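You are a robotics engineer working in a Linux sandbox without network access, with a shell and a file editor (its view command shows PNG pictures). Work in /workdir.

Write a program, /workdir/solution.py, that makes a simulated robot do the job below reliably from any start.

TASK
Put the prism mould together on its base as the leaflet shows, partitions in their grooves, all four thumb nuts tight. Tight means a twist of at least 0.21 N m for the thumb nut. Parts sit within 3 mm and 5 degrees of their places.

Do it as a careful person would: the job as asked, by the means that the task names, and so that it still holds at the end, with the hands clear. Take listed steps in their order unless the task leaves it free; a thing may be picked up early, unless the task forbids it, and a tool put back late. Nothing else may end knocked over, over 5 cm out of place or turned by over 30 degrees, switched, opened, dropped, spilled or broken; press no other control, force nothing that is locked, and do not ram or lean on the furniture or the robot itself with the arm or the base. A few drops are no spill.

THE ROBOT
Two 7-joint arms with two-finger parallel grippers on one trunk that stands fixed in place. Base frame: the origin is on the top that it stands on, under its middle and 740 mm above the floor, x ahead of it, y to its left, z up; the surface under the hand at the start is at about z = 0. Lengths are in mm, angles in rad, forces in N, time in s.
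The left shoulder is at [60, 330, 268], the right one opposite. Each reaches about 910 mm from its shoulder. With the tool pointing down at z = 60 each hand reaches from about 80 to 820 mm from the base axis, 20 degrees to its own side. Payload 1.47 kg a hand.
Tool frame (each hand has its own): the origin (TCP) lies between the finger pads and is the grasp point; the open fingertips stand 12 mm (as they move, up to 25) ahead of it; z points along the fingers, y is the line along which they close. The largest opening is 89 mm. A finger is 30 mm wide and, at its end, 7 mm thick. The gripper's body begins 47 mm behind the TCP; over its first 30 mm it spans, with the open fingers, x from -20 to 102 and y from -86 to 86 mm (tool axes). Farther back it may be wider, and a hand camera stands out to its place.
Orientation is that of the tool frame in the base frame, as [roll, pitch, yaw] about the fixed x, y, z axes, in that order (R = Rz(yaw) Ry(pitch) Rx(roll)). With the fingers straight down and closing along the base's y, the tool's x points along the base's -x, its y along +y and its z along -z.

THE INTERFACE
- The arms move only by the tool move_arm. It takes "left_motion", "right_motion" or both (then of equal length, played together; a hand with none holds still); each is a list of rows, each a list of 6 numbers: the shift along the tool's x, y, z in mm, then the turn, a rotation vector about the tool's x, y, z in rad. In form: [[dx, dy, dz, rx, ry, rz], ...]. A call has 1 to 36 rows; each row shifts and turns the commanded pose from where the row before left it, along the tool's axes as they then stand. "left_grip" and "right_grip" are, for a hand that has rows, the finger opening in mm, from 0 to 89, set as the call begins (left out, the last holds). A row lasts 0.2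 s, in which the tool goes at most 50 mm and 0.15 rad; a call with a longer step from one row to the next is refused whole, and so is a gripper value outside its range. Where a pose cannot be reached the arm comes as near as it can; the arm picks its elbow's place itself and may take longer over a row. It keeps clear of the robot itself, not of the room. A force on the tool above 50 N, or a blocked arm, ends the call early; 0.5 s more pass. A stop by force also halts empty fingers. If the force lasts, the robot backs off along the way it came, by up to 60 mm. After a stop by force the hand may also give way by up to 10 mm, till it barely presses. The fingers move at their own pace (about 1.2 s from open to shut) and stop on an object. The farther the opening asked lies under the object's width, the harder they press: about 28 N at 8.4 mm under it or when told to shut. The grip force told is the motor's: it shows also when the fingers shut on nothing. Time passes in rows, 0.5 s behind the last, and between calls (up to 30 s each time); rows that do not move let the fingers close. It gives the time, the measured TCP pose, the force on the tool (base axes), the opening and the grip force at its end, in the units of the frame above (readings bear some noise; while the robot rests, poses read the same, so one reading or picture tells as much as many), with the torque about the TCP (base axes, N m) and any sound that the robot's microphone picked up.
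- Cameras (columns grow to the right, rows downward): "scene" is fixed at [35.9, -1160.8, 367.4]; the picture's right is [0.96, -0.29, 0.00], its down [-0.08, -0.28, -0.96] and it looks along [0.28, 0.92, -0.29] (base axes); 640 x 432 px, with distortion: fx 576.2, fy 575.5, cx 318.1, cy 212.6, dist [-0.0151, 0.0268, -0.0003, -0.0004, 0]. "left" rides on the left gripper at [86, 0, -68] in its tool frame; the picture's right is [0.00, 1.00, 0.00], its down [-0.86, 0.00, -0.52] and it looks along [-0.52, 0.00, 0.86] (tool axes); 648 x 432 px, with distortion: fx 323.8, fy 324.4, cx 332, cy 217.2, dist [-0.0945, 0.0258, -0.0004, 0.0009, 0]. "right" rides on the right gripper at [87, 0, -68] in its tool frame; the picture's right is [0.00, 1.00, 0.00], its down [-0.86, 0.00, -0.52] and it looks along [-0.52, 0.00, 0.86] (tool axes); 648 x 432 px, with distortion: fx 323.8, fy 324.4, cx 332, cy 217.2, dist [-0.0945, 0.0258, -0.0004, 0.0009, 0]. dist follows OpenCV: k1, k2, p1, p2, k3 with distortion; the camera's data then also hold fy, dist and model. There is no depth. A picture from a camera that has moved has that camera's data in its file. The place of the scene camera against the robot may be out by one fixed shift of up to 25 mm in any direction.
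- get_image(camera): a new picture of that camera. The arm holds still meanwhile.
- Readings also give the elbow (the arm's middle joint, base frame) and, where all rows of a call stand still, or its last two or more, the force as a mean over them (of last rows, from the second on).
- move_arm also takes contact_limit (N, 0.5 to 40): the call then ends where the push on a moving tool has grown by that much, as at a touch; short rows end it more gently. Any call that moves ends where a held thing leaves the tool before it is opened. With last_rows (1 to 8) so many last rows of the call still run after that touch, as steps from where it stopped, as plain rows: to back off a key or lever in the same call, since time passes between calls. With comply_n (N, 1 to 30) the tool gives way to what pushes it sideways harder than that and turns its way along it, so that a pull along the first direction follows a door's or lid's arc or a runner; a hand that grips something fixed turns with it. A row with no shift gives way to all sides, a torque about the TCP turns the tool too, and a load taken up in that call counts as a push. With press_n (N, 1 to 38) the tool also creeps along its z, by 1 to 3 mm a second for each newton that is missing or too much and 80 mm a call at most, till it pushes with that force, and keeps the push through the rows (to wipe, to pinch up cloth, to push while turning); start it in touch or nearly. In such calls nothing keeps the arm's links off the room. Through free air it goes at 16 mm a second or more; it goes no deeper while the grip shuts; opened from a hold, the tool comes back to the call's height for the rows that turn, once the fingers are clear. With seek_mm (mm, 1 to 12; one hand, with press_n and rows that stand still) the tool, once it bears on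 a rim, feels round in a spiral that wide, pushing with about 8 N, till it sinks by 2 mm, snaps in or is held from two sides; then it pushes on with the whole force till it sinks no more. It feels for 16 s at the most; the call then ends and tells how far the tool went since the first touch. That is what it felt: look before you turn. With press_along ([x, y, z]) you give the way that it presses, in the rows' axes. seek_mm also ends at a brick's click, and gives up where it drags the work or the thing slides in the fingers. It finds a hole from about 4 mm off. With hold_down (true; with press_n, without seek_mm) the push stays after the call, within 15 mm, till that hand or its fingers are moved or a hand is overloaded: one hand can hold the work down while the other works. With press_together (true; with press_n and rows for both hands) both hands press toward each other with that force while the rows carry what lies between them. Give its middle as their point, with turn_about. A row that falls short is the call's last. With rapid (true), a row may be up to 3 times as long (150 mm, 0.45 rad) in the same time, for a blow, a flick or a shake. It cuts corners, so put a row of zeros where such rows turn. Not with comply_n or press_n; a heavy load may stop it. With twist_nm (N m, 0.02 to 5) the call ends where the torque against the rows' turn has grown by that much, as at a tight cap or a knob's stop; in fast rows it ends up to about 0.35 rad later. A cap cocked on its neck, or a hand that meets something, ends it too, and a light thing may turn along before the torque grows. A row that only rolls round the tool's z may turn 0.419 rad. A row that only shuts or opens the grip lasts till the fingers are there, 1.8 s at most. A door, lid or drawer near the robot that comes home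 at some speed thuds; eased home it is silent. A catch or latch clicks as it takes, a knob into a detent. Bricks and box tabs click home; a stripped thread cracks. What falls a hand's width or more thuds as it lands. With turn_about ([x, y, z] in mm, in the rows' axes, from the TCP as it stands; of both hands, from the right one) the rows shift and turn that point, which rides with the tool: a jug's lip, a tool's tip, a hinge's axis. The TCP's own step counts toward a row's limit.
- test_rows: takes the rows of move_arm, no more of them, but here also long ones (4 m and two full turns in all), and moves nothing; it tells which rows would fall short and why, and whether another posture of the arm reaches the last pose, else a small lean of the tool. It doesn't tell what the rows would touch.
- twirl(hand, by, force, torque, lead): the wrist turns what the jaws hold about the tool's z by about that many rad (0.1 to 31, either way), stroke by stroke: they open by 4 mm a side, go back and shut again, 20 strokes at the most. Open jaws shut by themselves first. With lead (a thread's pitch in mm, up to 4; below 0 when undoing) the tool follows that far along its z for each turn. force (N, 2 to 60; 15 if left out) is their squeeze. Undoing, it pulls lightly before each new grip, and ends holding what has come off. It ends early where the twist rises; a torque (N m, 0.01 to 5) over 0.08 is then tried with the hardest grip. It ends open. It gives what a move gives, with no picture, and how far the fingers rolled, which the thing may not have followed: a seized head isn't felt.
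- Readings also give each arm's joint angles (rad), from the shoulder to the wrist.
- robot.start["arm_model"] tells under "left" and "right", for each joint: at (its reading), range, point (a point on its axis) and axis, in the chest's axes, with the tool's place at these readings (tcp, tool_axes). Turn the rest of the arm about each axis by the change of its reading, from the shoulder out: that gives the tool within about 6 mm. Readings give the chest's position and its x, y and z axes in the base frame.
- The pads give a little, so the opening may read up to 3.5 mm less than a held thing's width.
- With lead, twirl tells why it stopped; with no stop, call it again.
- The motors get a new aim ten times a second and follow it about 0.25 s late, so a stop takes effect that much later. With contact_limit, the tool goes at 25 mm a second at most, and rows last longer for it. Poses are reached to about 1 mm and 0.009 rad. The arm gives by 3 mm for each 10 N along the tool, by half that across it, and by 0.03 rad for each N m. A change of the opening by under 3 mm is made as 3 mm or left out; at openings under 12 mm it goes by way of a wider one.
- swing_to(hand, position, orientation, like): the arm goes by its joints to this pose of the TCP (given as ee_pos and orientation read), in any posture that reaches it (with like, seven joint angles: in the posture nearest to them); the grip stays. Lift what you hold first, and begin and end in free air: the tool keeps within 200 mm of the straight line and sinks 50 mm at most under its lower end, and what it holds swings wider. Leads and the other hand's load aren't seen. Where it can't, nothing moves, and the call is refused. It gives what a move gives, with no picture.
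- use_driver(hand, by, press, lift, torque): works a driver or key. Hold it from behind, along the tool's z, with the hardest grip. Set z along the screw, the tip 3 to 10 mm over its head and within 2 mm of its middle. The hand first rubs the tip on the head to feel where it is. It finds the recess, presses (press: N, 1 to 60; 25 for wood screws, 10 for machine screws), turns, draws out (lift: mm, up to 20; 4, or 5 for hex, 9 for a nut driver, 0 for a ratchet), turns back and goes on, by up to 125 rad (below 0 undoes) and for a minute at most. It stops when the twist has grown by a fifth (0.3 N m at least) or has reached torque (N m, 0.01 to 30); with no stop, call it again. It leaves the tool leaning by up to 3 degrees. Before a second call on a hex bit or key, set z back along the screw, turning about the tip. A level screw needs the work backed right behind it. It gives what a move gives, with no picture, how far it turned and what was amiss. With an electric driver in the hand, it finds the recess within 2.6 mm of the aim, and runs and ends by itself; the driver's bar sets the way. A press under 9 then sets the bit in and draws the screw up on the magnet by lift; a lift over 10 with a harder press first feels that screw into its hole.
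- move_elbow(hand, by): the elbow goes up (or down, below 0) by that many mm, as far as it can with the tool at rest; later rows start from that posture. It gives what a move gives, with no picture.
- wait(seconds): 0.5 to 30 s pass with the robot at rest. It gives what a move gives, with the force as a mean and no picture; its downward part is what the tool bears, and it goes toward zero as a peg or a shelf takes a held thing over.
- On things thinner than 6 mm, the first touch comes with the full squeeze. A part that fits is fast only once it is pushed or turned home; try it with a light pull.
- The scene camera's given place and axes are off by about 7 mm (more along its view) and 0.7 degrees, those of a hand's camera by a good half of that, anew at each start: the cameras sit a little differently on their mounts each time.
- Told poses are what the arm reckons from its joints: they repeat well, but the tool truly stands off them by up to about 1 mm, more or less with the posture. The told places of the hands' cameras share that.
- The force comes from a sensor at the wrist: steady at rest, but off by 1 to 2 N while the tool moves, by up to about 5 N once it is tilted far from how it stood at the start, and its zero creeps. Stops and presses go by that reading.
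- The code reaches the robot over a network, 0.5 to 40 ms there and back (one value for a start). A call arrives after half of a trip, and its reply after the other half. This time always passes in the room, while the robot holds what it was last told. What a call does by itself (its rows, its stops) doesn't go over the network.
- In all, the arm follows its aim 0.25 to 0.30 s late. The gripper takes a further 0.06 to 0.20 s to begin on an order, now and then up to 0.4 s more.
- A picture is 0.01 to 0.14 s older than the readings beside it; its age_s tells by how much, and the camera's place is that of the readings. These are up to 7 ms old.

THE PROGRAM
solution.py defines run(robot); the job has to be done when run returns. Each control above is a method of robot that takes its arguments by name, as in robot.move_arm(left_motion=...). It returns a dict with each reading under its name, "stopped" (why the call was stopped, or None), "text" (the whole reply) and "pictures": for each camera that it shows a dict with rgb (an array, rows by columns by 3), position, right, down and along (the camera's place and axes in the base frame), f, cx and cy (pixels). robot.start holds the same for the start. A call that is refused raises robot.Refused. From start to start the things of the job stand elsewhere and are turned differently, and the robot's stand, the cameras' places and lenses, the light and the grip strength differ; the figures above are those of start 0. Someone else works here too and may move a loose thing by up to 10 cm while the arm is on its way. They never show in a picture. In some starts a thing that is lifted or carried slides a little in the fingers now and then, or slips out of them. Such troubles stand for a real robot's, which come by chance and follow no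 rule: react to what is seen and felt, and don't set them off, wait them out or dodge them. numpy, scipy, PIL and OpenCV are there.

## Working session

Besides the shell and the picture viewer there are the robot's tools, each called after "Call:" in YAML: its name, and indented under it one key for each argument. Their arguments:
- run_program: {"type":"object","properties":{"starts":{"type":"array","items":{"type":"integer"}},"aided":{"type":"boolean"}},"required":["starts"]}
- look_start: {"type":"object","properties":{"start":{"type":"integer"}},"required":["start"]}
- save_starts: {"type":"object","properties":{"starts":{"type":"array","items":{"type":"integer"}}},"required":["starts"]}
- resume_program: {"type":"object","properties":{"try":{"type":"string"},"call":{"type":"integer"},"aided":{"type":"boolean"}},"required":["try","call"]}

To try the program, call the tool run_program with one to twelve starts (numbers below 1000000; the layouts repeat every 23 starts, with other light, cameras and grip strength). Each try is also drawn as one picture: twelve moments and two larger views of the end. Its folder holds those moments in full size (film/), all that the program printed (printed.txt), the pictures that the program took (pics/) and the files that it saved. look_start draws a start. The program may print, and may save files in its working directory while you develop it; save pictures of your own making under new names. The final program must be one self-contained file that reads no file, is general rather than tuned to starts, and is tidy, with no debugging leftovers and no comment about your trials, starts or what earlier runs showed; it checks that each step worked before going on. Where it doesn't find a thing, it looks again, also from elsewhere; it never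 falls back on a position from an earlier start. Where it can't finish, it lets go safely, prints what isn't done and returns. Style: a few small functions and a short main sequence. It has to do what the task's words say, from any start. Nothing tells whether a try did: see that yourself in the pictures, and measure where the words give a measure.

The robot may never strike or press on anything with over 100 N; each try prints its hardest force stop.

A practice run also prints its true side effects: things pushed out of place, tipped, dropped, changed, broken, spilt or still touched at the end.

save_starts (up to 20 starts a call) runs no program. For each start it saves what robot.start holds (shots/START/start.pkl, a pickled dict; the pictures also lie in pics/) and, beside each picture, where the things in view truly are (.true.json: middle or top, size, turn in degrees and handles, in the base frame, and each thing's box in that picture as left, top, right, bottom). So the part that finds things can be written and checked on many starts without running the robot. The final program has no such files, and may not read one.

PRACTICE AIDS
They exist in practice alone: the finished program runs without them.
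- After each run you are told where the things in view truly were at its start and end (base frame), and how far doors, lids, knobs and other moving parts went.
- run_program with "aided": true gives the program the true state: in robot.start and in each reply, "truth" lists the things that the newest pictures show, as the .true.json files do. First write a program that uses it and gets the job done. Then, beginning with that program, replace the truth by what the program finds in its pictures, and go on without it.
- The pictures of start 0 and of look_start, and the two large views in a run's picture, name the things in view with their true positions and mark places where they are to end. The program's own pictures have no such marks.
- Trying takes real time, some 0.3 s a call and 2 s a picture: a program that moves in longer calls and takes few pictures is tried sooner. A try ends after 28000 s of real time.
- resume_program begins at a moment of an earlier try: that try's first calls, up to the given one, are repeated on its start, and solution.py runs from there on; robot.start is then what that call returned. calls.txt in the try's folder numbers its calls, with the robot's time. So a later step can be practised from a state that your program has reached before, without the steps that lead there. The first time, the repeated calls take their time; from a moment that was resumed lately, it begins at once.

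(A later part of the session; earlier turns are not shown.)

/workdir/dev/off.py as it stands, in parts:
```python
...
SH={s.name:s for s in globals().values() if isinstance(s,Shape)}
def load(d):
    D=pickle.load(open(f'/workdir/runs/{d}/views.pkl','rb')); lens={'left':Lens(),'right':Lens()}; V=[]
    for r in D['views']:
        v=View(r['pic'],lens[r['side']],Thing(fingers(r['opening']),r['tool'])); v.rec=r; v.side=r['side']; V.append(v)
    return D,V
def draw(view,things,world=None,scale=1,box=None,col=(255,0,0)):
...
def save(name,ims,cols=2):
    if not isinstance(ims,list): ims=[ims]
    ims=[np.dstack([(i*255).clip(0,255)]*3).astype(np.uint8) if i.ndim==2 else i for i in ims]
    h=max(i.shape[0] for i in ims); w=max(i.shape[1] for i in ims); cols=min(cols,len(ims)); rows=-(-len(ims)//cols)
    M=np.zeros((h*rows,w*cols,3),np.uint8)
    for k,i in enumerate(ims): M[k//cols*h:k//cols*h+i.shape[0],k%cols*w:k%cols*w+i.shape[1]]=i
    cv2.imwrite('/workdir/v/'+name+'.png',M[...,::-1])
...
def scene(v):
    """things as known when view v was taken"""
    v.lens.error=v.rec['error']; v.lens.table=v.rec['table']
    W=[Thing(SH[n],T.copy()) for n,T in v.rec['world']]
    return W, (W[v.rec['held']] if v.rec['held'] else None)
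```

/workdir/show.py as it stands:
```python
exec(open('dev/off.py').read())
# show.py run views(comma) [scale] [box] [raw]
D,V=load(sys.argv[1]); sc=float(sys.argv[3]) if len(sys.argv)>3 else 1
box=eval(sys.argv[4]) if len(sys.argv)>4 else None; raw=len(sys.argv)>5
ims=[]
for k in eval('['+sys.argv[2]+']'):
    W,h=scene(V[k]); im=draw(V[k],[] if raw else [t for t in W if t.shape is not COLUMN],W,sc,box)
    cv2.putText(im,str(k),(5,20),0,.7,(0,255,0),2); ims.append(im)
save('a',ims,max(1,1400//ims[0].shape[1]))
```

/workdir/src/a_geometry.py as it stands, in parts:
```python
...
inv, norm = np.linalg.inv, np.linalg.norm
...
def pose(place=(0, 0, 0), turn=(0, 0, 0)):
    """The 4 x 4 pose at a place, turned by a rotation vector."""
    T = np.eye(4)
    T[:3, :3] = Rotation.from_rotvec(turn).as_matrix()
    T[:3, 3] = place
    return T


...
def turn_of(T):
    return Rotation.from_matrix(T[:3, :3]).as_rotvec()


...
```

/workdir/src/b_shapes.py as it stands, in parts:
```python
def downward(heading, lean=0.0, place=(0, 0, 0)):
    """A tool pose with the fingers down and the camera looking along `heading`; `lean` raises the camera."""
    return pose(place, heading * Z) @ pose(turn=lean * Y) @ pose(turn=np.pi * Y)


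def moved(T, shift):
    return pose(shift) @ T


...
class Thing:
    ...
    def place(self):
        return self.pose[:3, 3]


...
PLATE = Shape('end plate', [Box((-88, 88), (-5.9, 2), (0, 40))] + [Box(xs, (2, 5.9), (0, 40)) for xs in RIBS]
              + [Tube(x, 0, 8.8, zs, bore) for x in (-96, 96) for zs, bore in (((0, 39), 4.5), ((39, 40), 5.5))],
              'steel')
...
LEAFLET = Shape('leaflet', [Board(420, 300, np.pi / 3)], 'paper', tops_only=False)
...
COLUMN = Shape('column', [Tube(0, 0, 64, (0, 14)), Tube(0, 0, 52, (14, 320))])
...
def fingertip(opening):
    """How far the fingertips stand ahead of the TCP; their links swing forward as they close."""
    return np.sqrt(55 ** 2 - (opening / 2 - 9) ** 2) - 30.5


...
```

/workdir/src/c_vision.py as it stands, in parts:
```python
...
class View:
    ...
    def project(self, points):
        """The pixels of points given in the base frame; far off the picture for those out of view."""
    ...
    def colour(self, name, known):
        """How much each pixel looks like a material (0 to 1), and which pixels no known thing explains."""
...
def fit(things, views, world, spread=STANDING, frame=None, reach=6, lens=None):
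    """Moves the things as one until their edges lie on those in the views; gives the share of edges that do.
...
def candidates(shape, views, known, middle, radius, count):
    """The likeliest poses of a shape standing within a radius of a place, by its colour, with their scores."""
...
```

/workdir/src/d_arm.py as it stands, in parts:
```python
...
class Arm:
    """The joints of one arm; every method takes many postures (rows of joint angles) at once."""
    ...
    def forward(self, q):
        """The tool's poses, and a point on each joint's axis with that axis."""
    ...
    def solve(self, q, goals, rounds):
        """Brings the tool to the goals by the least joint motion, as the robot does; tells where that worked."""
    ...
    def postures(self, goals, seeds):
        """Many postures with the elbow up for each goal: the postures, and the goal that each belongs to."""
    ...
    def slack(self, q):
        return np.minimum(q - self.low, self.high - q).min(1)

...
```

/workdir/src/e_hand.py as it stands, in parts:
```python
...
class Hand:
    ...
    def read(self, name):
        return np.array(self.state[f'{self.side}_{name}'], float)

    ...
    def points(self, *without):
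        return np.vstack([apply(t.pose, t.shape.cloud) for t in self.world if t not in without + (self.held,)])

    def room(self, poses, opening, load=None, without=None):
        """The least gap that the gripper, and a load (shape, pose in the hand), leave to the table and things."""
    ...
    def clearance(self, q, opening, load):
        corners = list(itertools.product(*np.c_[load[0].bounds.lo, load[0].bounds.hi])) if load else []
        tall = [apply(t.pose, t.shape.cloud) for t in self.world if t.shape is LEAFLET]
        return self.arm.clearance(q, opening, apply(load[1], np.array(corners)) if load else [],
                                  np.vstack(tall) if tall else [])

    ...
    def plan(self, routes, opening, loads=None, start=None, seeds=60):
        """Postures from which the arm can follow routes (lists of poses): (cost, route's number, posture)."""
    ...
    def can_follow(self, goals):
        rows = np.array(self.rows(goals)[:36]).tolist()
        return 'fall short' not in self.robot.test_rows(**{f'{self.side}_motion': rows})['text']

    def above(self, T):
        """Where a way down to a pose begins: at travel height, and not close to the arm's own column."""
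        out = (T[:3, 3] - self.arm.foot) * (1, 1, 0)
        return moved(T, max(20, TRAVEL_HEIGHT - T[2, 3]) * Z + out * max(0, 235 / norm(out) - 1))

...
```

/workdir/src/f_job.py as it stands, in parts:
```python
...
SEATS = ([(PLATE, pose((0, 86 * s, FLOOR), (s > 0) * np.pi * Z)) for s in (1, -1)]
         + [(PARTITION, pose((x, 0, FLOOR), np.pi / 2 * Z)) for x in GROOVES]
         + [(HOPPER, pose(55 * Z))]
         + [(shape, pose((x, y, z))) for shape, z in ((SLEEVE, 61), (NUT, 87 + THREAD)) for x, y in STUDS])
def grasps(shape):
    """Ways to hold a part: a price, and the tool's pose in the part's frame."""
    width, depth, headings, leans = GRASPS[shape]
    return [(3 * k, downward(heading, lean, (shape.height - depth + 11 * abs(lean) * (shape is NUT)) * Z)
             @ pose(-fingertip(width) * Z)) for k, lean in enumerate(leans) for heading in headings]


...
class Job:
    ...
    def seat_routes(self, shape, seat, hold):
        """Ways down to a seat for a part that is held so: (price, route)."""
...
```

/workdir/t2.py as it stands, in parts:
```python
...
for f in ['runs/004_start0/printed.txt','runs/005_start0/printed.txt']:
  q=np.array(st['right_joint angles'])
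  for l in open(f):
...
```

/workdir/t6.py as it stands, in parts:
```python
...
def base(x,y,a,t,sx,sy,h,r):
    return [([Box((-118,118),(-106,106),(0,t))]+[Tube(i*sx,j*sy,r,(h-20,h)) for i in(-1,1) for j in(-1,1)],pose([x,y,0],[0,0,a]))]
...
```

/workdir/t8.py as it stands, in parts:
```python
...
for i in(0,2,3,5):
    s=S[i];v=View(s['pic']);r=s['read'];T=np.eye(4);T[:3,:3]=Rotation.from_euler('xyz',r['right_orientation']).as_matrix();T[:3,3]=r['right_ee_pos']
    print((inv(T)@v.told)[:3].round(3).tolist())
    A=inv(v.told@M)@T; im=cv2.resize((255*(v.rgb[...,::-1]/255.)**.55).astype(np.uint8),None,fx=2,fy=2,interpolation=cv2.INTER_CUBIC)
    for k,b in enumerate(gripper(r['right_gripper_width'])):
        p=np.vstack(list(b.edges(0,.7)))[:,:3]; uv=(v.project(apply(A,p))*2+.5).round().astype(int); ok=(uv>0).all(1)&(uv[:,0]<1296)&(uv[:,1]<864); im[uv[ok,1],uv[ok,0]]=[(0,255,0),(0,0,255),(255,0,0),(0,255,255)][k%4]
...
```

```bash
cd /workdir && grep -v "^####\|swing" runs/023_start1/log.txt | cut -c1-170 | sed -n '/stock/,$p' | grep -v "level\|mould" | cut -c1-150 | head -90
```

```text
[v10 c37] stock [('hop', 324, -664), ('end', 205, -109), ('end', 116, -117), ('par', 371, -85), ('par', 380, -140), ('par', 375, -183), ('par', 360, -
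[v11 c42] hover end plate 0.95 D[0.54 0.1  0.21] r[-0.  -1.  -1.2] lean -0.25
[v11 c45] gripped 12.00 27.4 [ 1.3 -0.9  0.3] D[ 0.76  0.12 -0.28] r[3.2 3.  1.5]
[v11 c46] lifted 12.00 [ 0.  -0.1 -7.1] [ 0.07 -0.04  0.  ]
[v12 c47] held 0.67 D[0.59 0.81 0.19] r[-0.  -0.   0.3] 0.81 12.00
[v13 c55] held 0.63 D[-0.87 -0.17 -0.18] r[-0.   0.2  0.1] 0.65 12.00
[v13 c56] aimed D[ 0.42 -0.13  0.78] r[-1.7  3.8  1.1] [ 0.8 -0.1 -5.9] [-0.12 -0.03  0.06]
[v13 c59] felt True [ 0.23 -0.19  2.05] [ 2.5 -1.5 -6.7] [-0.01  0.03  0.  ]
[v14 c63] placed 0.92 D[-0.04  0.11  0.38] r[-0.  -0.8 -0.7]
[v15 c71] hover end plate 0.93 D[0.53 0.6  0.  ] r[-0.  -0.6  0.2] lean -0.25
[v15 c74] gripped 12.00 27.7 [0.3 0.5 0.2] D[-0.25  0.13 -0.34] r[-3.8  5.7  0.7]
[v15 c75] lifted 12.00 [ 0.2 -0.3 -7.1] [0.01 0.02 0.  ]
[v16 c76] held 0.85 D[0.59 0.58 0.03] r[-0.   0.1  0.7] 0.57 12.00
[v16 c76] TROUBLE the right arm finds no way there ] right_elbow: [-85.1, -348.0, 527.0] right joints allow a turn about the tool's z of: [1.047, -5.7
[v18 c92] stock [('end', 115, -116), ('par', 360, -13), ('par', 372, -85), ('par', 376, -183), ('par', 380, -140)]
[v19 c98] hover end plate 0.91 D[-0.11 -0.4   0.49] r[ 0.   1.  -1.7] lean -0.25
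[v19 c101] gripped 12.00 27.8 [ 0.2 -0.7  0. ] D[ 0.58  0.58 -0.07] r[ 0.4 -2.   0.8]
[v19 c102] lifted 12.00 [ 0.  -0.4 -7.2] [ 0.1  -0.01 -0.01]
[v20 c103] held 0.77 D[0.07 0.79 0.1 ] r[-0.  -0.2  0.7] 0.79 12.00
[v20 c109] TROUBLE the right arm was stopped on its way (stopped (right hand): the held thing left the tool; the commanded pose is now the measured on
[v27 c135] stock [('hop', 323, -664), ('end', 119, -775), ('par', 359, -14), ('par', 380, -141), ('par', 371, -86), ('par', 375, -183), ('sle', 506, -
[v28 c141] hover end plate 0.96 D[ 0.12 -0.64 -0.23] r[ 0.   0.3 -1.1] lean -0.25
[v28 c144] gripped 12.00 28.0 [1.6 0.4 0.4] D[-0.14 -0.15  0.07] r[-6.2 -5.6  2.4]
[v28 c145] lifted 12.00 [ 0.2 -0.2 -6.7] [0.07 0.03 0.  ]
[v29 c146] held 0.88 D[-0.28  0.6   0.  ] r[-0.  -0.2  0.5] 0.60 12.00
[v30 c150] held 0.87 D[-0.15 -0.03 -0.05] r[-0.  -0.2  0.8] 0.57 12.00
[v30 c152] aimed D[-0.4  -0.29  0.59] r[ 2.8 -2.6  3.4] [ 0.2 -0.2 -7.1] [0.   0.01 0.  ]
[v30 c155] felt True [-0.22  0.54  0.07] [ 2.7 -1.7 -7.6] [-0.02  0.   -0.04]
[v31 c159] placed 0.92 D[ 1.7  -0.08  0.01] r[-0.   0.1  0.8]
[v32 c166] hover partition 0.88 D[-0.73 -0.47 -0.16] r[-0.  -0.1  0.8] lean -0.30
[v32 c169] gripped 10.00 27.8 [ 0.3 -1.1  0.1] D[ 0.25 -0.65  0.16] r[-3.  -1.9 -1.8]
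[v32 c170] lifted 10.00 [ 0.2  0.  -5.1] [ 0.02 -0.03 -0.01]
[v33 c171] held 0.55 D[0.02 0.76 0.09] r[-0.  -0.2  0.6] 0.76 10.00
[v34 c177] held 0.39 D[-0.34  0.28  0.06] r[-0.  -0.1  0.1] 1.04 10.00
[v34 c181] aimed D[ 0.29 -0.14  1.17] r[ 3.8  7.6 -1.1] [ 7.5  1.8 -3.3] [ 0.09 -0.13 -0.16]
[v34 c184] felt True [ 2.22  0.34 19.84] [ 1.4  0.4 -4.9] [ 0.01 -0.03 -0.04]
[v35 c185] TROUBLE the partition doesn't go into its place  1.0, 0.0001], [0.0001, -0.0001, 1.0]] stopped in row 5 (right hand): the force on the tool
[v42 c218] stock [('hop', 323, -664), ('par', 358, -14), ('par', 380, -141), ('par', 371, -85), ('par', 375, -183), ('sle', 480, -748), ('sle', 506, -
[v43 c223] hover partition 0.95 D[-0.33 -0.22  0.08] r[ 0.   0.2 -0. ] lean -0.30
[v43 c226] gripped 10.00 28.0 [ 0.2 -1.   0. ] D[-0.69  0.35  0.32] r[-0.2 -0.3  0.4]
[v43 c227] lifted 10.00 [ 0.4 -0.4 -5.2] [ 0.07  0.01 -0.02]
[v44 c228] held 0.66 D[0.32 0.6  0.09] r[-0.  -0.1  0.5] 0.60 10.00
[v45 c232] held 0.67 D[-0.68  0.34  0.07] r[ 0.  -0.1 -0. ] 0.94 10.00
[v45 c233] aimed D[0.12 0.16 0.15] r[0.3 3.4 0.3] [ 0.2 -0.5 -5. ] [ 0.08 -0.02 -0.02]
[v45 c236] felt True [ 0.06 -0.46  0.01] [ 0.3 -0.6 -4.7] [ 0.07  0.01 -0.01]
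[v46 c240] placed 1.00 D[-0.07  0.91 -0.01] r[-0.1  0.  -0.5]
[v47 c246] hover partition 0.97 D[-0.45  0.78 -0.12] r[ 0.  -0.   0.8] lean -0.30
[v47 c249] gripped 10.00 27.7 [ 0.4 -0.2  0.7] D[-0.43 -0.37  0.94] r[-3.6 -2.  -0.6]
[v47 c250] TROUBLE the right hand didn't get there (stopped in row 7 (right hand): the held thing left the tool; the commanded pose is now the measure
[v54 c275] stock [('hop', 324, -664), ('par', 375, -183), ('par', 380, -140), ('sle', 506, -681), ('sle', 481, -606), ('sle', 539, -595), ('sle', 481,
[v55 c280] hover partition 0.95 D[-0.4  -1.12 -0.09] r[ 0.   0.  -1.9] lean -0.30
[v55 c283] gripped 10.00 28.0 [0.7 0.5 0.4] D[-0.2  -0.11  0.48] r[-1.4 -1.6 -0.5]
[v55 c284] lifted 10.00 [ 0.3 -0.5 -4.9] [0.07 0.06 0.04]
[v56 c285] held 0.83 D[0.51 0.53 0.09] r[-0.   0.   0.4] 0.53 10.00
[v57 c289] held 0.69 D[-0.23  0.16  0.1 ] r[ 0.  -0.1 -0.2] 0.69 10.00
[v57 c294] aimed D[ 0.51  0.22 -0.07] r[ 4.3  4.2 -2.7] [ 0.3 -0.5 -5. ] [ 0.08 -0.03 -0.03]
[v57 c297] felt True [ 0.36 -0.42  0.59] [ 0.5 -0.5 -3.4] [0.06 0.07 0.01]
[v58 c301] placed 0.99 D[-0.32  0.46 -0.05] r[-0.1 -0.1 -0.8]
[v59 c307] hover partition 0.95 D[ 0.13  1.34 -0.13] r[-0.  -0.  -2.9] lean -0.30
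[v59 c310] gripped 10.00 28.1 [ 0.4 -0.1  0.4] D[-0.62  0.03  0.69] r[ 1.6 -0.9  0.5]
[v59 c311] lifted 10.00 [ 0.5 -0.6 -4.7] [0.08 0.09 0.03]
[v60 c312] held 0.44 D[-1.03  0.46  0.07] r[-0.  -0.2  0.4] 0.46 10.00
[v61 c316] held 0.43 D[-0.6   0.39  0.05] r[-0.  -0.   0.2] 0.85 10.00
[v61 c320] aimed D[ 0.32 -0.26  0.68] r[-1.5  5.2 -1.6] [ 6.7 -1.1 -3.8] [ 0.06 -0.11 -0.18]
[v61 c323] felt True [0.81 0.46 5.76] [ 1.4 -1.  -3.2] [ 0.02  0.14 -0.01]
[v62 c324] TROUBLE the partition doesn't go into its place .0], [0.0, 1.0, 0.0], [0.0, 0.0, 1.0]] stopped in row 8 (right hand): the force on the tool
[v69 c354] stock [('hop', 324, -664), ('par', 376, -183), ('sle', 506, -681), ('sle', 481, -748), ('sle', 539, -595), ('sle', 481, -606), ('thu', 175,
[v70 c359] hover partition 0.97 D[ 0.13  1.19 -0.12] r[-0.   0.  -1.9] lean -0.30
[v70 c362] gripped 10.00 28.0 [-1.1 -0.8  2.6] D[-0.37 -0.29  0.3 ] r[ 0.2 -1.5  4.3]
[v70 c363] lifted 10.00 [ 0.6 -0.9 -5. ] [0.11 0.09 0.05]
[v71 c364] held 0.73 D[0.03 0.53 0.07] r[-0.  -0.2  0.9] 0.53 10.00
[v72 c368] held 0.76 D[0.32 0.12 0.  ] r[-0.  -0.   0.3] 0.65 10.00
[v72 c373] aimed D[-0.43 -0.17  0.28] r[ 6.  -5.8 -2.9] [ 0.7 -0.8 -5.5] [ 0.12  0.05 -0.02]
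[v72 c376] felt True [ 0.47 -0.34 -0.2 ] [ 0.8 -0.7 -3.2] [ 0.11  0.1  -0.03]
[v73 c380] placed 0.99 D[ 0.13 -0.36 -0.01] r[ 0.1 -0.1  2.7]
[v73 c381] TROUBLE no partition can be reached ] right_elbow: [11.0, -539.1, 474.9] right joints allow a turn about the tool's z of: [6.283, -1.222] c
[v80 c406] stock [('hop', 323, -664), ('sle', 480, -606), ('sle', 480, -748), ('sle', 506, -680), ('sle', 539, -595), ('thu', 174, -664), ('thu', 136,
[v80 c406] TROUBLE no partition can be reached ] right_elbow: [166.9, -278.0, 541.0] right joints allow a turn about the tool's z of: [5.76, -0.349] c
[v87 c431] stock [('hop', 323, -664), ('sle', 480, -606), ('sle', 506, -680), ('sle', 480, -748), ('sle', 539, -595), ('thu', 174, -664), ('thu', 136,
[v87 c431] TROUBLE no partition can be reached ] right_elbow: [167.0, -278.9, 540.9] right joints allow a turn about the tool's z of: [5.76, -0.349] c
[v94 c456] stock [('hop', 323, -664), ('sle', 480, -606), ('sle', 505, -681), ('sle', 480, -748), ('sle', 539, -595), ('thu', 174, -664), ('thu', 136,
```

View /workdir/runs/023_start1/film.png

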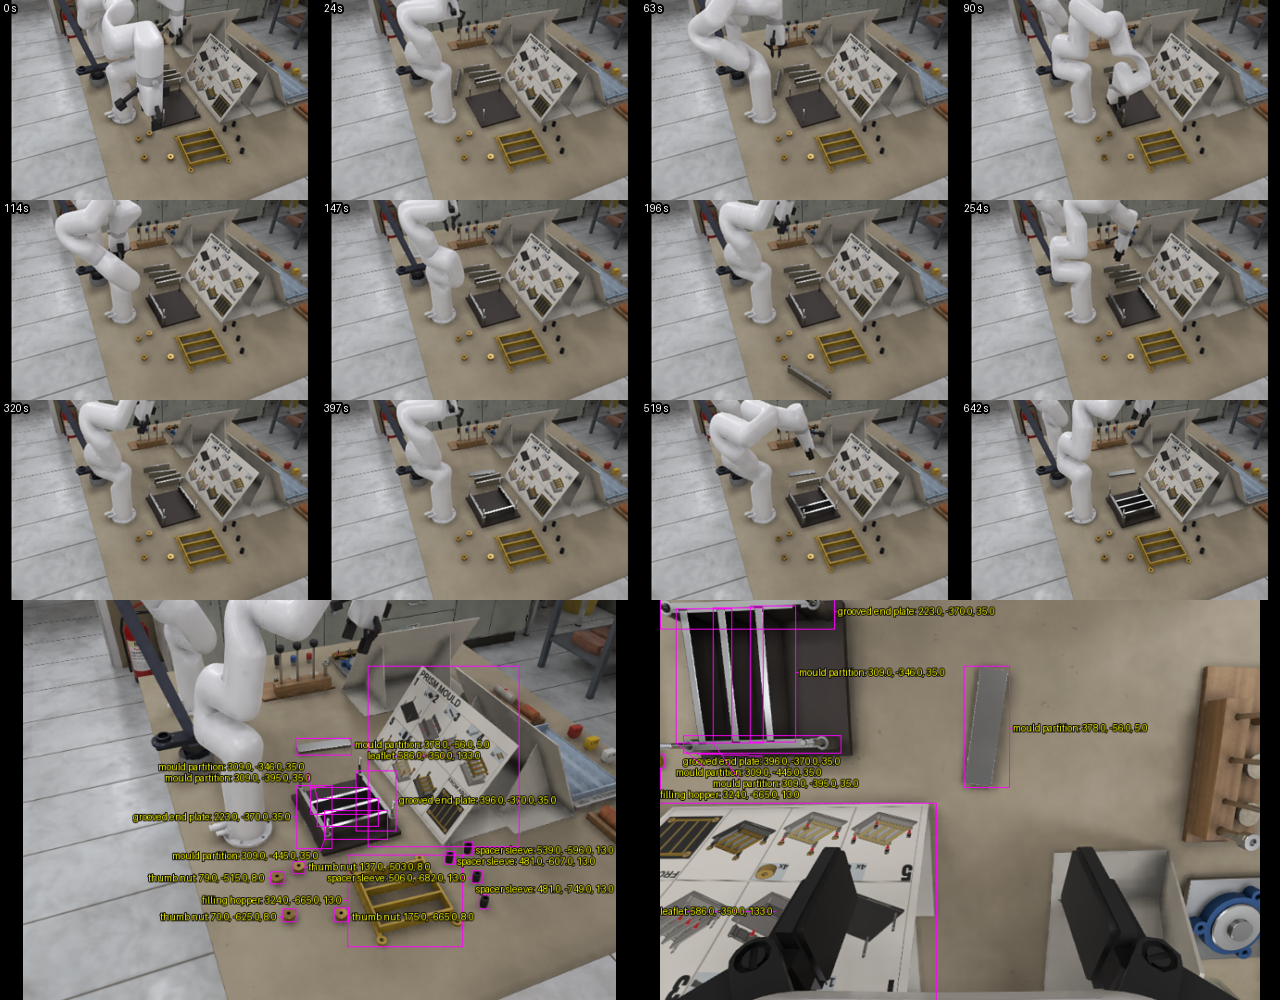

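```bash
cd /workdir && cat > dev/fake.py <<'E'
"""kinematic stand-in for the robot, for testing the planning offline"""
exec(open('/workdir/dev/off.py').read())
class _tm: time=staticmethod(time.time)
def note(*a): pass
class Refused(Exception): pass
class Fake:
    Refused=Refused
    def __init__(s,start):
        s.start=start; s.arm={k:Arm(start,k) for k in ('left','right')}
        s.q={k:np.array(start[k+'_joint angles'],float) for k in s.arm}; s.w={k:89. for k in s.arm}; s.clock=0; s.width=lambda side:0; s.path=[]
    def T(s,k): return s.arm[k].forward(s.q[k][None])[0][0]
    def reply(s,stopped=None):
        r=dict(stopped=stopped,text='',clock=s.clock)
        for k in s.arm:
            T=s.T(k); r.update({k+'_ee_pos':T[:3,3],k+'_orientation':Rotation.from_matrix(T[:3,:3]).as_euler('xyz'),k+'_joint angles':s.q[k],k+'_gripper_width':s.w[k],k+'_wrist_force':np.zeros(3),k+'_moment':np.zeros(3),k+'_grip_force':0})
        return r
    def follow(s,k,rows):
        T,q,a=s.T(k),s.q[k][None],s.arm[k]; ok=True
        for r in rows:
            T=T@pose(r[:3],r[3:]); q,good=a.solve(q,T[None],5); ok&=bool(good[0]) and a.slack(q)[0]>0
        return q[0],ok
    def move_arm(s,**kw):
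        for k in s.arm:
            if k+'_motion' in kw:
                assert len(kw[k+'_motion'])<=36
                s.q[k],ok=s.follow(k,kw[k+'_motion']); s.clock+=0.2*len(kw[k+'_motion'])+.5
                if k+'_grip' in kw: s.w[k]=max(kw[k+'_grip'],s.width(k) if kw[k+'_grip']==0 else 0)
                if not ok: return s.reply('blocked')
        return s.reply()
    def test_rows(s,**kw):
        k=next(iter(kw))[:-7]; return dict(text='ok' if s.follow(k,kw[k+'_motion'])[1] else 'fall short')
    def swing_to(s,hand,like,**kw):
        s.clock+=1+np.abs(s.q[hand]-like).max(); s.q[hand]=np.array(like); s.path.append(s.T(hand)[:3,3].round()); return s.reply()
def fake(run,name):
    S=pickle.load(open(f'/workdir/runs/{run}/snap_{name}.pkl','rb')); robot=Fake(S['start']); job=Job(robot)
    job.world[:]=[Thing(SH[n],T) for n,T in S['world']]; job.mould=[job.world[k] for k in S['mould']]; job.base=job.mould[0]
    job.hand=[h for h in job.hands if h.side==S['side']][0]
    return job,robot
E
cat > t1.py <<'E'
exec(open('dev/fake.py').read())
for s in (2,4,7,17,9):
    job,robot=fake(f'023_start{s}','0'); h=job.hand; shape,seat=SEATS[0]
    D,V=load(f'023_start{s}'); v=V[12]; W,held=scene(v); job.world[:]=W; job.base=W[3]; job.mould=[W[3]]
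    h.held=held; h.hold=inv(v.rec['tool'])@held.pose
    routes=job.seat_routes(shape,seat,h.hold); print(s,'seat',(job.base.pose@seat)[:3,3],[(round(p,2),r[0][:3,3].round(),r[2][:3,0].round(2)) for p,r in routes])
    o=h.plan([r for _,r in routes],12,[h.load]*len(routes)); print(len(o),[(round(c,1),q) for c,k,q in o[:3]])
    o=h.plan([r for _,r in routes],12,[h.load]*len(routes),seeds=500); print(len(o),[(round(c,1),q,h.clearance(q[None],12,h.load)) for c,k,q in o[:3]])
E
python3 t1.py
```

```text
2 seat [ 223.81 -319.9    13.14] [(np.float64(1.0), array([ 295., -325.,  210.]), array([-0.  ,  0.97,  0.25]))]
5 [(np.float64(4.1), array([-0.62, -0.23,  0.3 ,  2.38, -2.8 , -1.09,  1.06])), (np.float64(4.1), array([-0.68, -0.24,  0.34,  2.38, -2.79, -1.1 ,  1.04])), (np.float64(4.5), array([-0.24, -0.22, -0.03,  2.37, -2.87, -1.07,  1.16]))]
67 [(np.float64(4.0), array([-0.55, -0.23,  0.23,  2.38, -2.81, -1.09,  1.08]), array([91.35])), (np.float64(4.1), array([-0.48, -0.22,  0.18,  2.38, -2.83, -1.08,  1.1 ]), array([94.89])), (np.float64(4.1), array([-0.6 , -0.23,  0.27,  2.38, -2.8 , -1.09,  1.07]), array([88.76]))]
4 seat [ 224.38 -370.05   14.36] [(np.float64(0.91), array([ 286., -394.,  210.]), array([-0.  ,  0.97,  0.25]))]
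11 [(np.float64(4.3), array([-0.72, -0.16,  0.17,  2.33, -2.88, -1.12,  0.88])), (np.float64(4.5), array([-0.6 , -0.16,  0.06,  2.32, -2.89, -1.12,  0.9 ])), (np.float64(4.5), array([ 1.35,  0.39, -2.12,  2.36, -2.61, -1.24,  0.5 ]))]
80 [(np.float64(4.1), array([-1.04, -0.18,  0.45,  2.33, -2.83, -1.14,  0.81]), array([88.2])), (np.float64(4.1), array([-0.99, -0.17,  0.41,  2.33, -2.84, -1.13,  0.82]), array([90.98])), (np.float64(4.1), array([-0.91, -0.17,  0.33,  2.33, -2.85, -1.13,  0.84]), array([95.39]))]
7 seat [ 224.07 -369.76   13.39] [(np.float64(0.98), array([ 286., -393.,  210.]), array([-0.  ,  0.97,  0.25]))]
11 [(np.float64(4.2), array([-0.72, -0.16,  0.17,  2.33, -2.88, -1.12,  0.88])), (np.float64(4.4), array([-0.6 , -0.16,  0.06,  2.32, -2.89, -1.12,  0.9 ])), (np.float64(4.5), array([ 1.33,  0.41, -2.1 ,  2.37, -2.6 , -1.25,  0.48]))]
76 [(np.float64(4.0), array([-1.05, -0.18,  0.46,  2.33, -2.83, -1.14,  0.81]), array([87.84])), (np.float64(4.0), array([-0.99, -0.18,  0.41,  2.33, -2.84, -1.13,  0.82]), array([90.64])), (np.float64(4.0), array([-0.91, -0.17,  0.34,  2.33, -2.85, -1.13,  0.84]), array([95.22]))]
17 seat [ 223.72 -369.57   13.59] [(np.float64(0.89), array([ 286., -394.,  210.]), array([-0.  ,  0.97,  0.25]))]
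10 [(np.float64(4.2), array([-0.72, -0.16,  0.17,  2.33, -2.88, -1.12,  0.88])), (np.float64(4.4), array([-0.6 , -0.16,  0.06,  2.32, -2.89, -1.12,  0.9 ])), (np.float64(4.5), array([ 1.35,  0.39, -2.11,  2.36, -2.61, -1.24,  0.5 ]))]
78 [(np.float64(4.0), array([-1.05, -0.18,  0.45,  2.33, -2.83, -1.14,  0.81]), array([88.14])), (np.float64(4.0), array([-0.99, -0.17,  0.41,  2.33, -2.84, -1.13,  0.82]), array([91.])), (np.float64(4.0), array([-0.91, -0.17,  0.33,  2.33, -2.85, -1.13,  0.84]), array([95.42]))]
9 seat [ 223.88 -319.73   13.44] [(np.float64(0.92), array([ 295., -324.,  210.]), array([0.  , 0.97, 0.25]))]
5 [(np.float64(4.1), array([-0.63, -0.23,  0.3 ,  2.38, -2.8 , -1.09,  1.06])), (np.float64(4.1), array([-0.65, -0.23,  0.32,  2.38, -2.79, -1.1 ,  1.05])), (np.float64(4.5), array([ 1.29, -0.75, -1.02,  2.39,  2.71, -1.13,  2.13]))]
66 [(np.float64(4.1), array([-0.54, -0.23,  0.23,  2.38, -2.81, -1.09,  1.08]), array([91.6])), (np.float64(4.1), array([-0.49, -0.22,  0.19,  2.38, -2.82, -1.09,  1.1 ]), array([94.27])), (np.float64(4.1), array([-0.6 , -0.23,  0.28,  2.38, -2.8 , -1.09,  1.07]), array([88.51]))]
```

```bash
cd /workdir && cat > t1.py <<'E'
exec(open('dev/fake.py').read())
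for s in (4,):
    job,robot=fake(f'023_start{s}','0'); h=job.hand; shape,seat=SEATS[0]; a=h.arm
    print(a.low,a.high); print(a.points.round(), a.zero)
    D,V=load(f'023_start{s}'); v=V[12]; W,held=scene(v); job.world[:]=W; job.base=W[3]; job.mould=[W[3]]
    h.held=held
    for k in (0,1):
      for price,g in grasps(PLATE)+[(0,downward(hd,l,16*Z)@pose(-fingertip(12)*Z)) for hd in (0,np.pi) for l in (0,-.25)]:
        h.hold=inv(g)
        T=job.base.pose@SEATS[k][1]@g; hover=moved(T,101*Z)
        out=[]
        for P in (T,hover,h.above(hover)):
            q,_=a.postures([P],400); n=q[:,5]>0
            c=h.clearance(q,12,h.load)
            out.append('%d/%d n %.0f f %.0f'%(n.sum(),len(q),c[n].max(initial=-99),c[~n].max(initial=-99)))
        print(k,'lean %.2f'%-g[2,0],T[:3,0].round(2),'room %.0f'%h.room([T,hover],20,without=held),out)
E
python3 t1.py
```

```text
[-3.05 -2.02 -3.05 -0.05 -3.05 -1.66 -3.05] [3.05 2.06 3.05 3.16 3.05 3.11 3.05]
[[  60. -330.  268.]
 [  60. -330.  268.]
 [  56. -253.  551.]
 [  57. -303.  565.]
 [  66. -654.  570.]
 [  66. -654.  570.]
 [  68. -730.  473.]] [-1.52 -0.27 -0.03  2.04 -0.01  1.36  1.6 ]
0 lean -0.25 [-0.    0.97  0.25] room 13 ['30/121 n 34 f 50', '107/176 n 54 f 53', '125/187 n 118 f 118']
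0 lean -0.25 [ 0.   -0.97  0.25] room 13 ['0/99 n -99 f 36', '93/175 n 39 f 39', '121/193 n 107 f 107']
0 lean -0.39 [-0.    0.92  0.39] room 11 ['115/193 n 54 f 57', '99/164 n 61 f 60', '122/193 n 123 f 123']
0 lean -0.39 [ 0.   -0.92  0.39] room 11 ['0/97 n -99 f 35', '96/168 n 39 f 39', '128/202 n 106 f 106']
0 lean 0.00 [-0.  1.  0.] room 5 ['0/88 n -99 f 41', '95/170 n 44 f 40', '133/191 n 111 f 103']
0 lean 0.25 [-0.    0.97 -0.25] room -18 ['0/79 n -99 f 36', '92/156 n 38 f 38', '130/203 n 107 f 107']
0 lean 0.00 [ 0. -1. -0.] room 5 ['0/88 n -99 f 41', '91/172 n 44 f 41', '131/197 n 111 f 106']
0 lean 0.25 [ 0.   -0.97 -0.25] room -18 ['30/124 n 36 f 50', '105/169 n 54 f 54', '127/198 n 117 f 118']
1 lean -0.25 [ 0.   -0.97  0.25] room 13 ['151/249 n 111 f 111', '154/234 n 200 f 202', '149/225 n 209 f 210']
1 lean -0.25 [-0.    0.97  0.25] room 13 ['155/234 n 114 f 114', '149/219 n 208 f 218', '150/213 n 215 f 218']
1 lean -0.39 [ 0.   -0.92  0.39] room 11 ['151/239 n 106 f 106', '145/223 n 200 f 202', '146/227 n 208 f 209']
1 lean -0.39 [-0.    0.92  0.39] room 11 ['164/238 n 110 f 110', '153/218 n 212 f 219', '158/219 n 217 f 219']
1 lean 0.00 [ 0. -1. -0.] room 5 ['151/255 n 115 f 115', '149/230 n 202 f 207', '153/209 n 211 f 204']
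1 lean 0.25 [ 0.   -0.97 -0.25] room -18 ['142/222 n 114 f 114', '148/228 n 208 f 218', '147/217 n 214 f 218']
1 lean 0.00 [-0.  1.  0.] room 5 ['149/237 n 115 f 115', '152/221 n 202 f 207', '154/203 n 211 f 205']
1 lean 0.25 [-0.    0.97 -0.25] room -18 ['161/249 n 111 f 111', '159/233 n 200 f 202', '160/229 n 209 f 210']
```

```bash
cd /workdir && python3 show.py 023_start1 1,2,3,4,5,6 0.7 None
```

```text
(no output)
```

View /workdir/v/a.png

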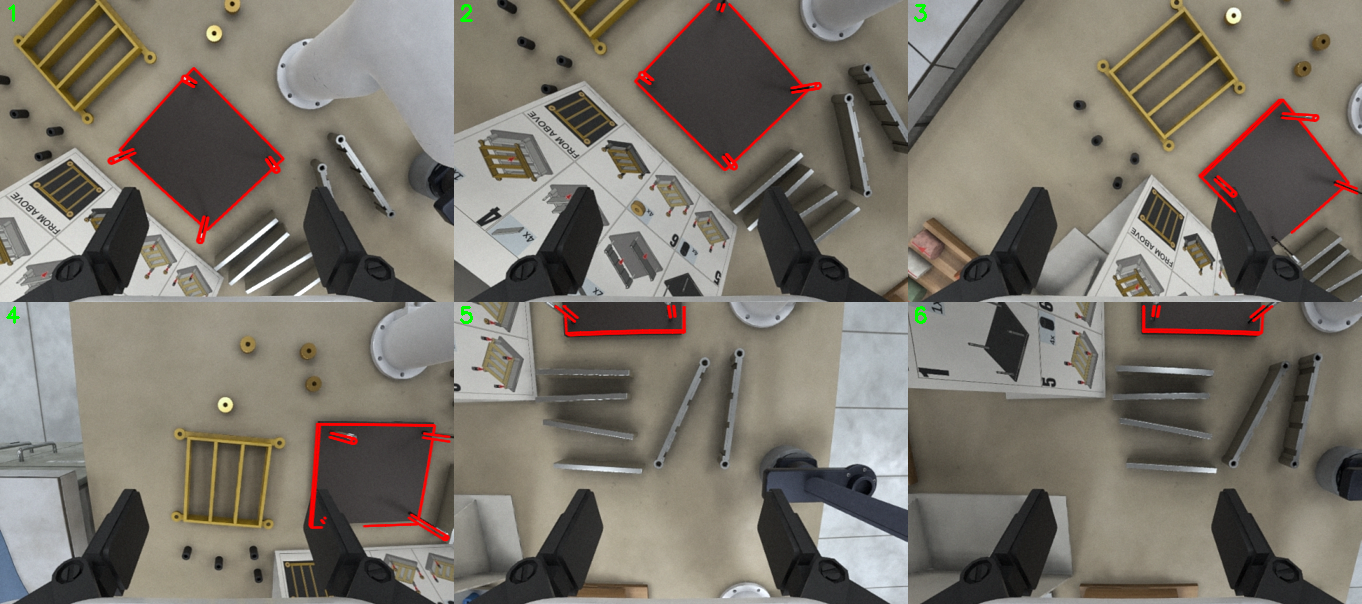

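```bash
cd /workdir && python3 - <<'E'
exec(open('dev/off.py').read())
ims=[]
for run,ks in (('023_start9',(13,14)),):
    D,V=load(run)
    for k in ks:
        W,h=scene(V[k]); ims.append(draw(V[k],[t for t in W if t.shape is not COLUMN],W))
save('a',ims)
E
sed -n '57,62p' runs/023_start9/calls.txt | cut -c1-330; grep -n -B3 -A1 "TROUBLE" runs/023_start14/log.txt | cut -c1-200; grep stock runs/023_start14/log.txt | cut -c1-400; grep -B3 TROUBLE runs/023_start6/log.txt | cut -c1-160
```

```text
57 83.5 s move_arm
58 84.2 s move_arm
59 87.6 s move_arm
60 87.6 s get_image
61 87.7 s get_image
62 88.4 s move_arm
112-   swing right ok [-1.36 -0.45  1.13  1.91  0.59  1.88 -1.94] [ 407. -242.  319.] dev 0.11 dq 1.11 t 2.1
113-   swing right ok [-1.74 -0.9   0.84  2.59  0.8   1.28 -1.32] [ 317. -532.  210.] dev 0.08 dq 0.67 t 1.5
114-[v35 c189] hover hopper 1.00 D[0.44 0.36 0.11] r[-0.4  3.6 -0.9] lean -0.15
115:[v35 c191] TROUBLE the fingers met something on the way to the hopper .0], [0.0, 1.0, 0.0], [0.0, 0.0, 1.0]] stopped in row 7 (right hand): the force on the tool changed by as much as was asked; t
116-   swing right ok [-0.89 -0.76  0.39  2.23  0.36  1.57 -1.42] [ 349. -390.  366.] dev 0.03 dq 0.75 t 1.6
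--
199-[v58 c325] mould 0.91 D[-0.24 -0.16 -0.31] r[-0.1  0.1  0.5]
200-[v58 c325] placed 0.72 D[ 0.23 -0.51 -0.07] r[ 0.1 -0.1  0. ]
201-#### snapshot 10 call 326 clock 433.3
202:[v58 c326] TROUBLE no sleeve can be reached ] right_elbow: [-11.0, -371.0, 554.0] right joints allow a turn about the tool's z of: [1.92, -5.585] chest position: [0.1, -0.1, 267.9] chest axes: [[1
203-   swing right ok [ 0.63 -0.81  0.14  2.35 -0.16  1.82  2.27] [ 220. -234.  344.] dev 0.06 dq 0.90 t 1.8
[v10 c37] stock [('lea', 471, -252), ('hop', 320, -531), ('end', 249, 6), ('end', 165, -14), ('par', 378, 36), ('par', 383, -10), ('par', 367, -88), ('par', 406, 103), ('sle', 467, -567), ('sle', 535, -498), ('sle', 461, -499), ('sle', 511, -592), ('thu', 89, -616), ('thu', 108, -416), ('thu', 150, -498), ('thu', 80, -520)]
[v42 c217] stock [('lea', 471, -252), ('hop', 304, -606), ('sle', 467, -567), ('sle', 512, -593), ('sle', 536, -498), ('thu', 80, -520), ('thu', 108, -416), ('thu', 89, -616), ('thu', 150, -498)]
[v65 c350] stock [('lea', 471, -252), ('sle', 461, -499), ('thu', 90, -616), ('thu', 80, -520), ('thu', 108, -416), ('thu', 150, -498)]
[v55 c326] gripped 28.00 27.8 [ 0.5 -0.6 -0.2] D[-0.11 -0.17  0.68] r[ 0.6 -0.  -0. ]
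[v55 c327] lifted 28.00 [ 0.4 -0.3 -1.2] [0.05 0.04 0.  ]
[v56 c328] held 0.66 D[-0.51  0.31 -0.  ] r[-0.   0.1 -0. ] 0.31 28.00
[v56 c328] TROUBLE the right arm finds no way there ] right_elbow: [46.0, -272.2, 560.1] right joints allow a turn about the tool's z of: [4.363, -3.491] chest 
```

View /workdir/v/a.png

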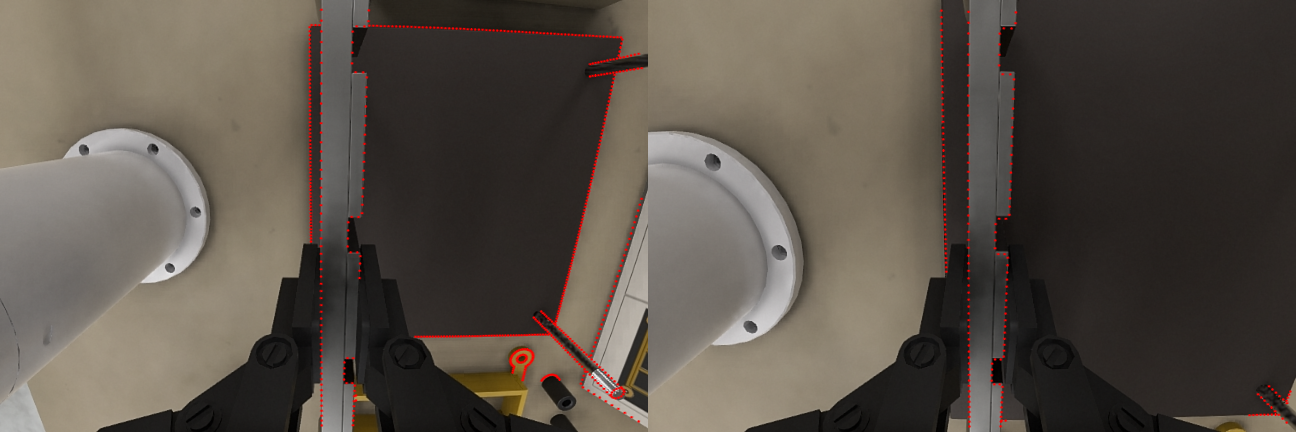

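```bash
cd /workdir && python3 - <<'E'
exec(open('dev/off.py').read())
D,V=load('023_start1'); ims=[]
for k in (34,61):
    W,h=scene(V[k]); ims.append(draw(V[k],[t for t in W if t.shape is not COLUMN],W,2,(170,0,510,330)))
for k in (52,53):
    W,h=scene(V[k]); uv=V[k].project(np.array([378,-56,5.])).astype(int); print(uv)
    ims.append(draw(V[k],[],W,4,(max(0,uv[0]-85),max(0,uv[1]-50),uv[0]+85,uv[1]+50)))
save('a',ims)
E
```

```text
[697 284]
[198 193]
```

View /workdir/v/a.png

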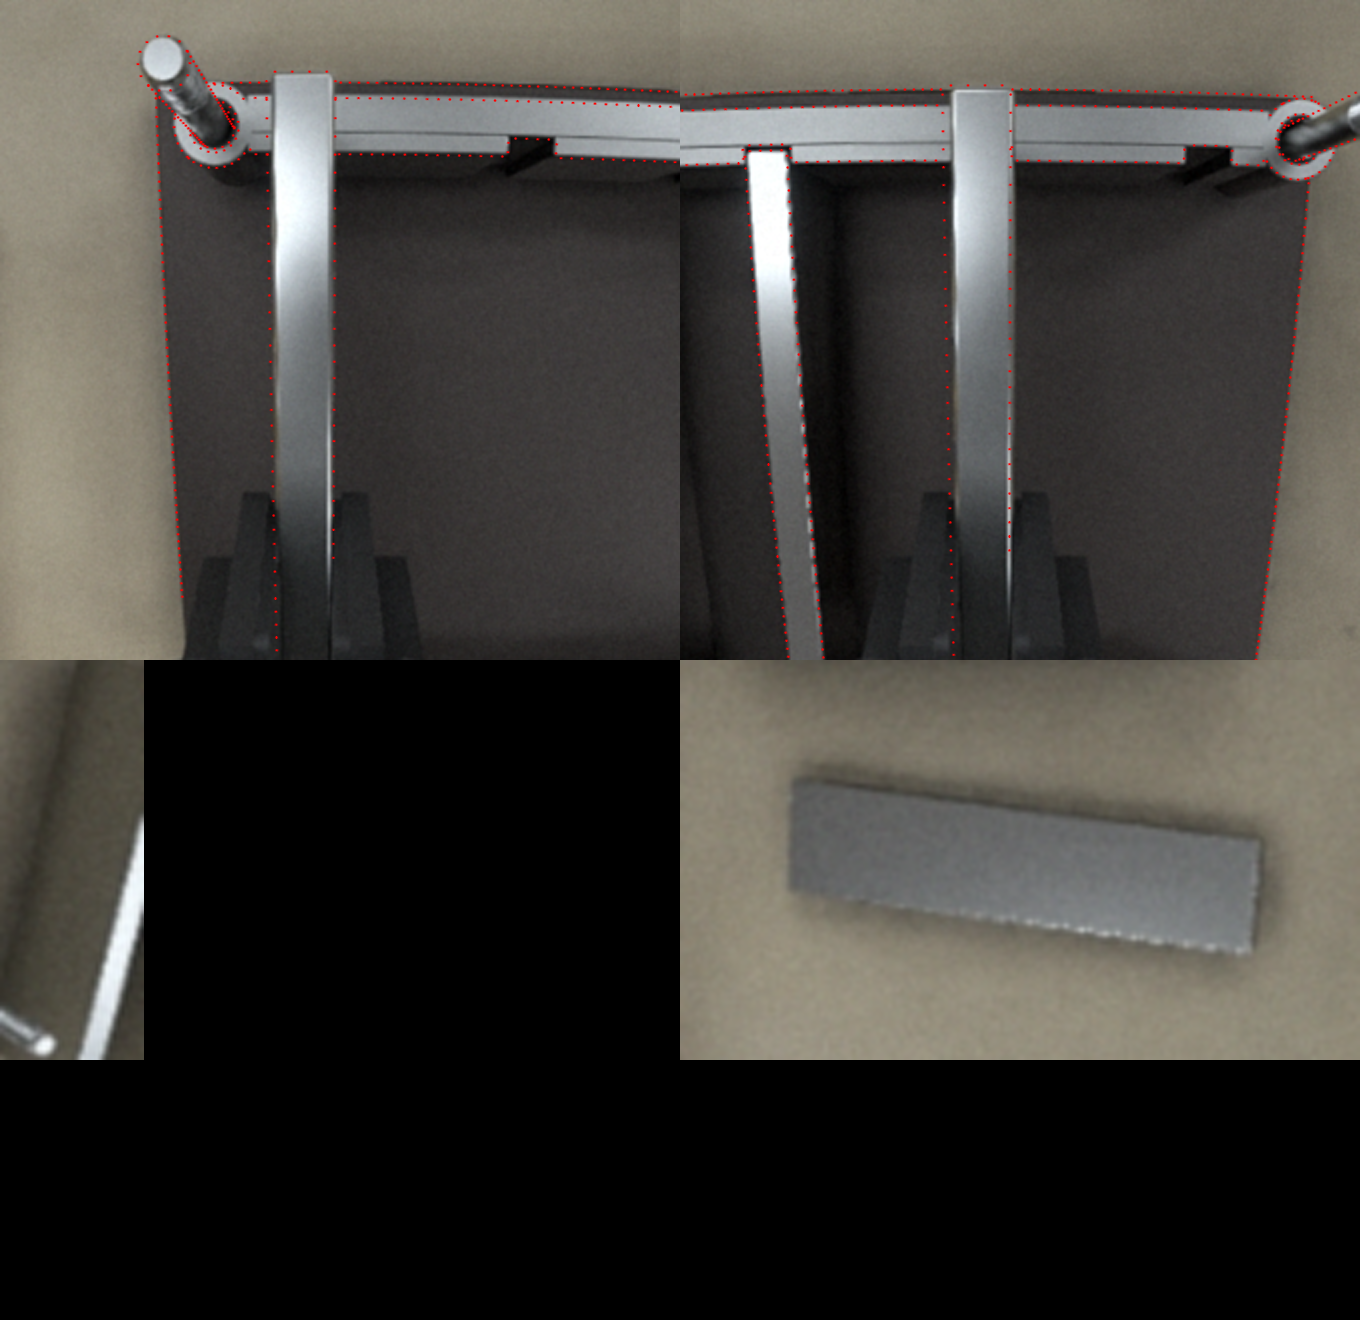

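```bash
cd /workdir && cat > t2.py <<'E'
exec(open('dev/off.py').read())
ims=[]
for s in (1,2,4,6,7,9,14,17):
    D,V=load(f'023_start{s}'); W,_=scene(V[11]); W=W[:4]; views=V[1:7]
    out=[]
    for sc,T in candidates(LEAFLET,views,W,W[3].place,450,3):
        t=Thing(LEAFLET,moved(T,W[3].place[2]*Z)); sh=fit([t],views,W,reach=10)
        out.append('%.2f %s -> %.2f %s %.0f'%(sc,T[:2,3].round(),sh,t.place[:2].round(),np.degrees(turn_of(t.pose)[2])))
    print(s,V[1].lens.table,out)
    if s in(1,2,4): ims+= [V[2].colour('paper',W)[0],V[2].data['rgb']]
save('a',[cv2.resize(i,None,fx=.6,fy=.6) for i in ims],2)
E
python3 t2.py
```

```text
1 (np.float32(-0.16681965), np.float32(4.916634)) ['0.76 [ 485. -354.] -> 0.95 [ 482. -349.] -90', '0.69 [ 453. -322.] -> 0.20 [ 457. -323.] -102', '0.62 [ 445. -306.] -> 0.20 [ 445. -301.] -109']
2 (np.float32(-0.22031951), np.float32(4.9864507)) ['0.69 [ 478. -264.] -> 0.95 [ 471. -264.] -91', '0.60 [ 414. -328.] -> 0.20 [ 416. -327.] -90', '0.55 [ 614. -536.] -> 0.22 [ 618. -539.] -1']
4 (np.float32(-0.21522765), np.float32(4.925448)) ['0.79 [ 478. -346.] -> 0.96 [ 473. -343.] -88', '0.69 [ 446. -314.] -> 0.22 [ 447. -318.] -101', '0.62 [ 422. -330.] -> 0.27 [ 421. -337.] -92']
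6 (np.float32(-0.24779274), np.float32(4.9003806)) ['0.77 [ 478. -361.] -> 0.98 [ 475. -364.] -91', '0.70 [ 446. -337.] -> 0.18 [ 446. -339.] -102', '0.63 [ 438. -321.] -> 0.18 [ 439. -324.] -107']
7 (np.float32(-0.1683067), np.float32(4.978258)) ['0.79 [ 486. -354.] -> 0.94 [ 482. -349.] -90', '0.69 [ 470. -338.] -> 0.94 [ 483. -349.] -90', '0.68 [ 454. -322.] -> 0.19 [ 457. -323.] -102']
9 (np.float32(-0.23699191), np.float32(4.9065685)) ['0.83 [ 478. -304.] -> 0.98 [ 474. -299.] -91', '0.66 [ 414. -352.] -> 0.26 [ 407. -350.] -91', '0.51 [ 398. -352.] -> 0.22 [ 399. -347.] -87']
14 (np.float32(-0.2542252), np.float32(5.0518227)) ['0.79 [ 478. -254.] -> 0.95 [ 471. -252.] -90', '0.68 [ 462. -230.] -> 0.63 [ 471. -238.] -91', '0.68 [ 446. -222.] -> 0.22 [ 446. -226.] -102']
17 (np.float32(-0.1962136), np.float32(5.0872726)) ['0.82 [ 478. -345.] -> 0.96 [ 475. -347.] -91', '0.71 [ 454. -321.] -> 0.21 [ 450. -322.] -103', '0.67 [ 446. -305.] -> 0.19 [ 446. -308.] -107']
```

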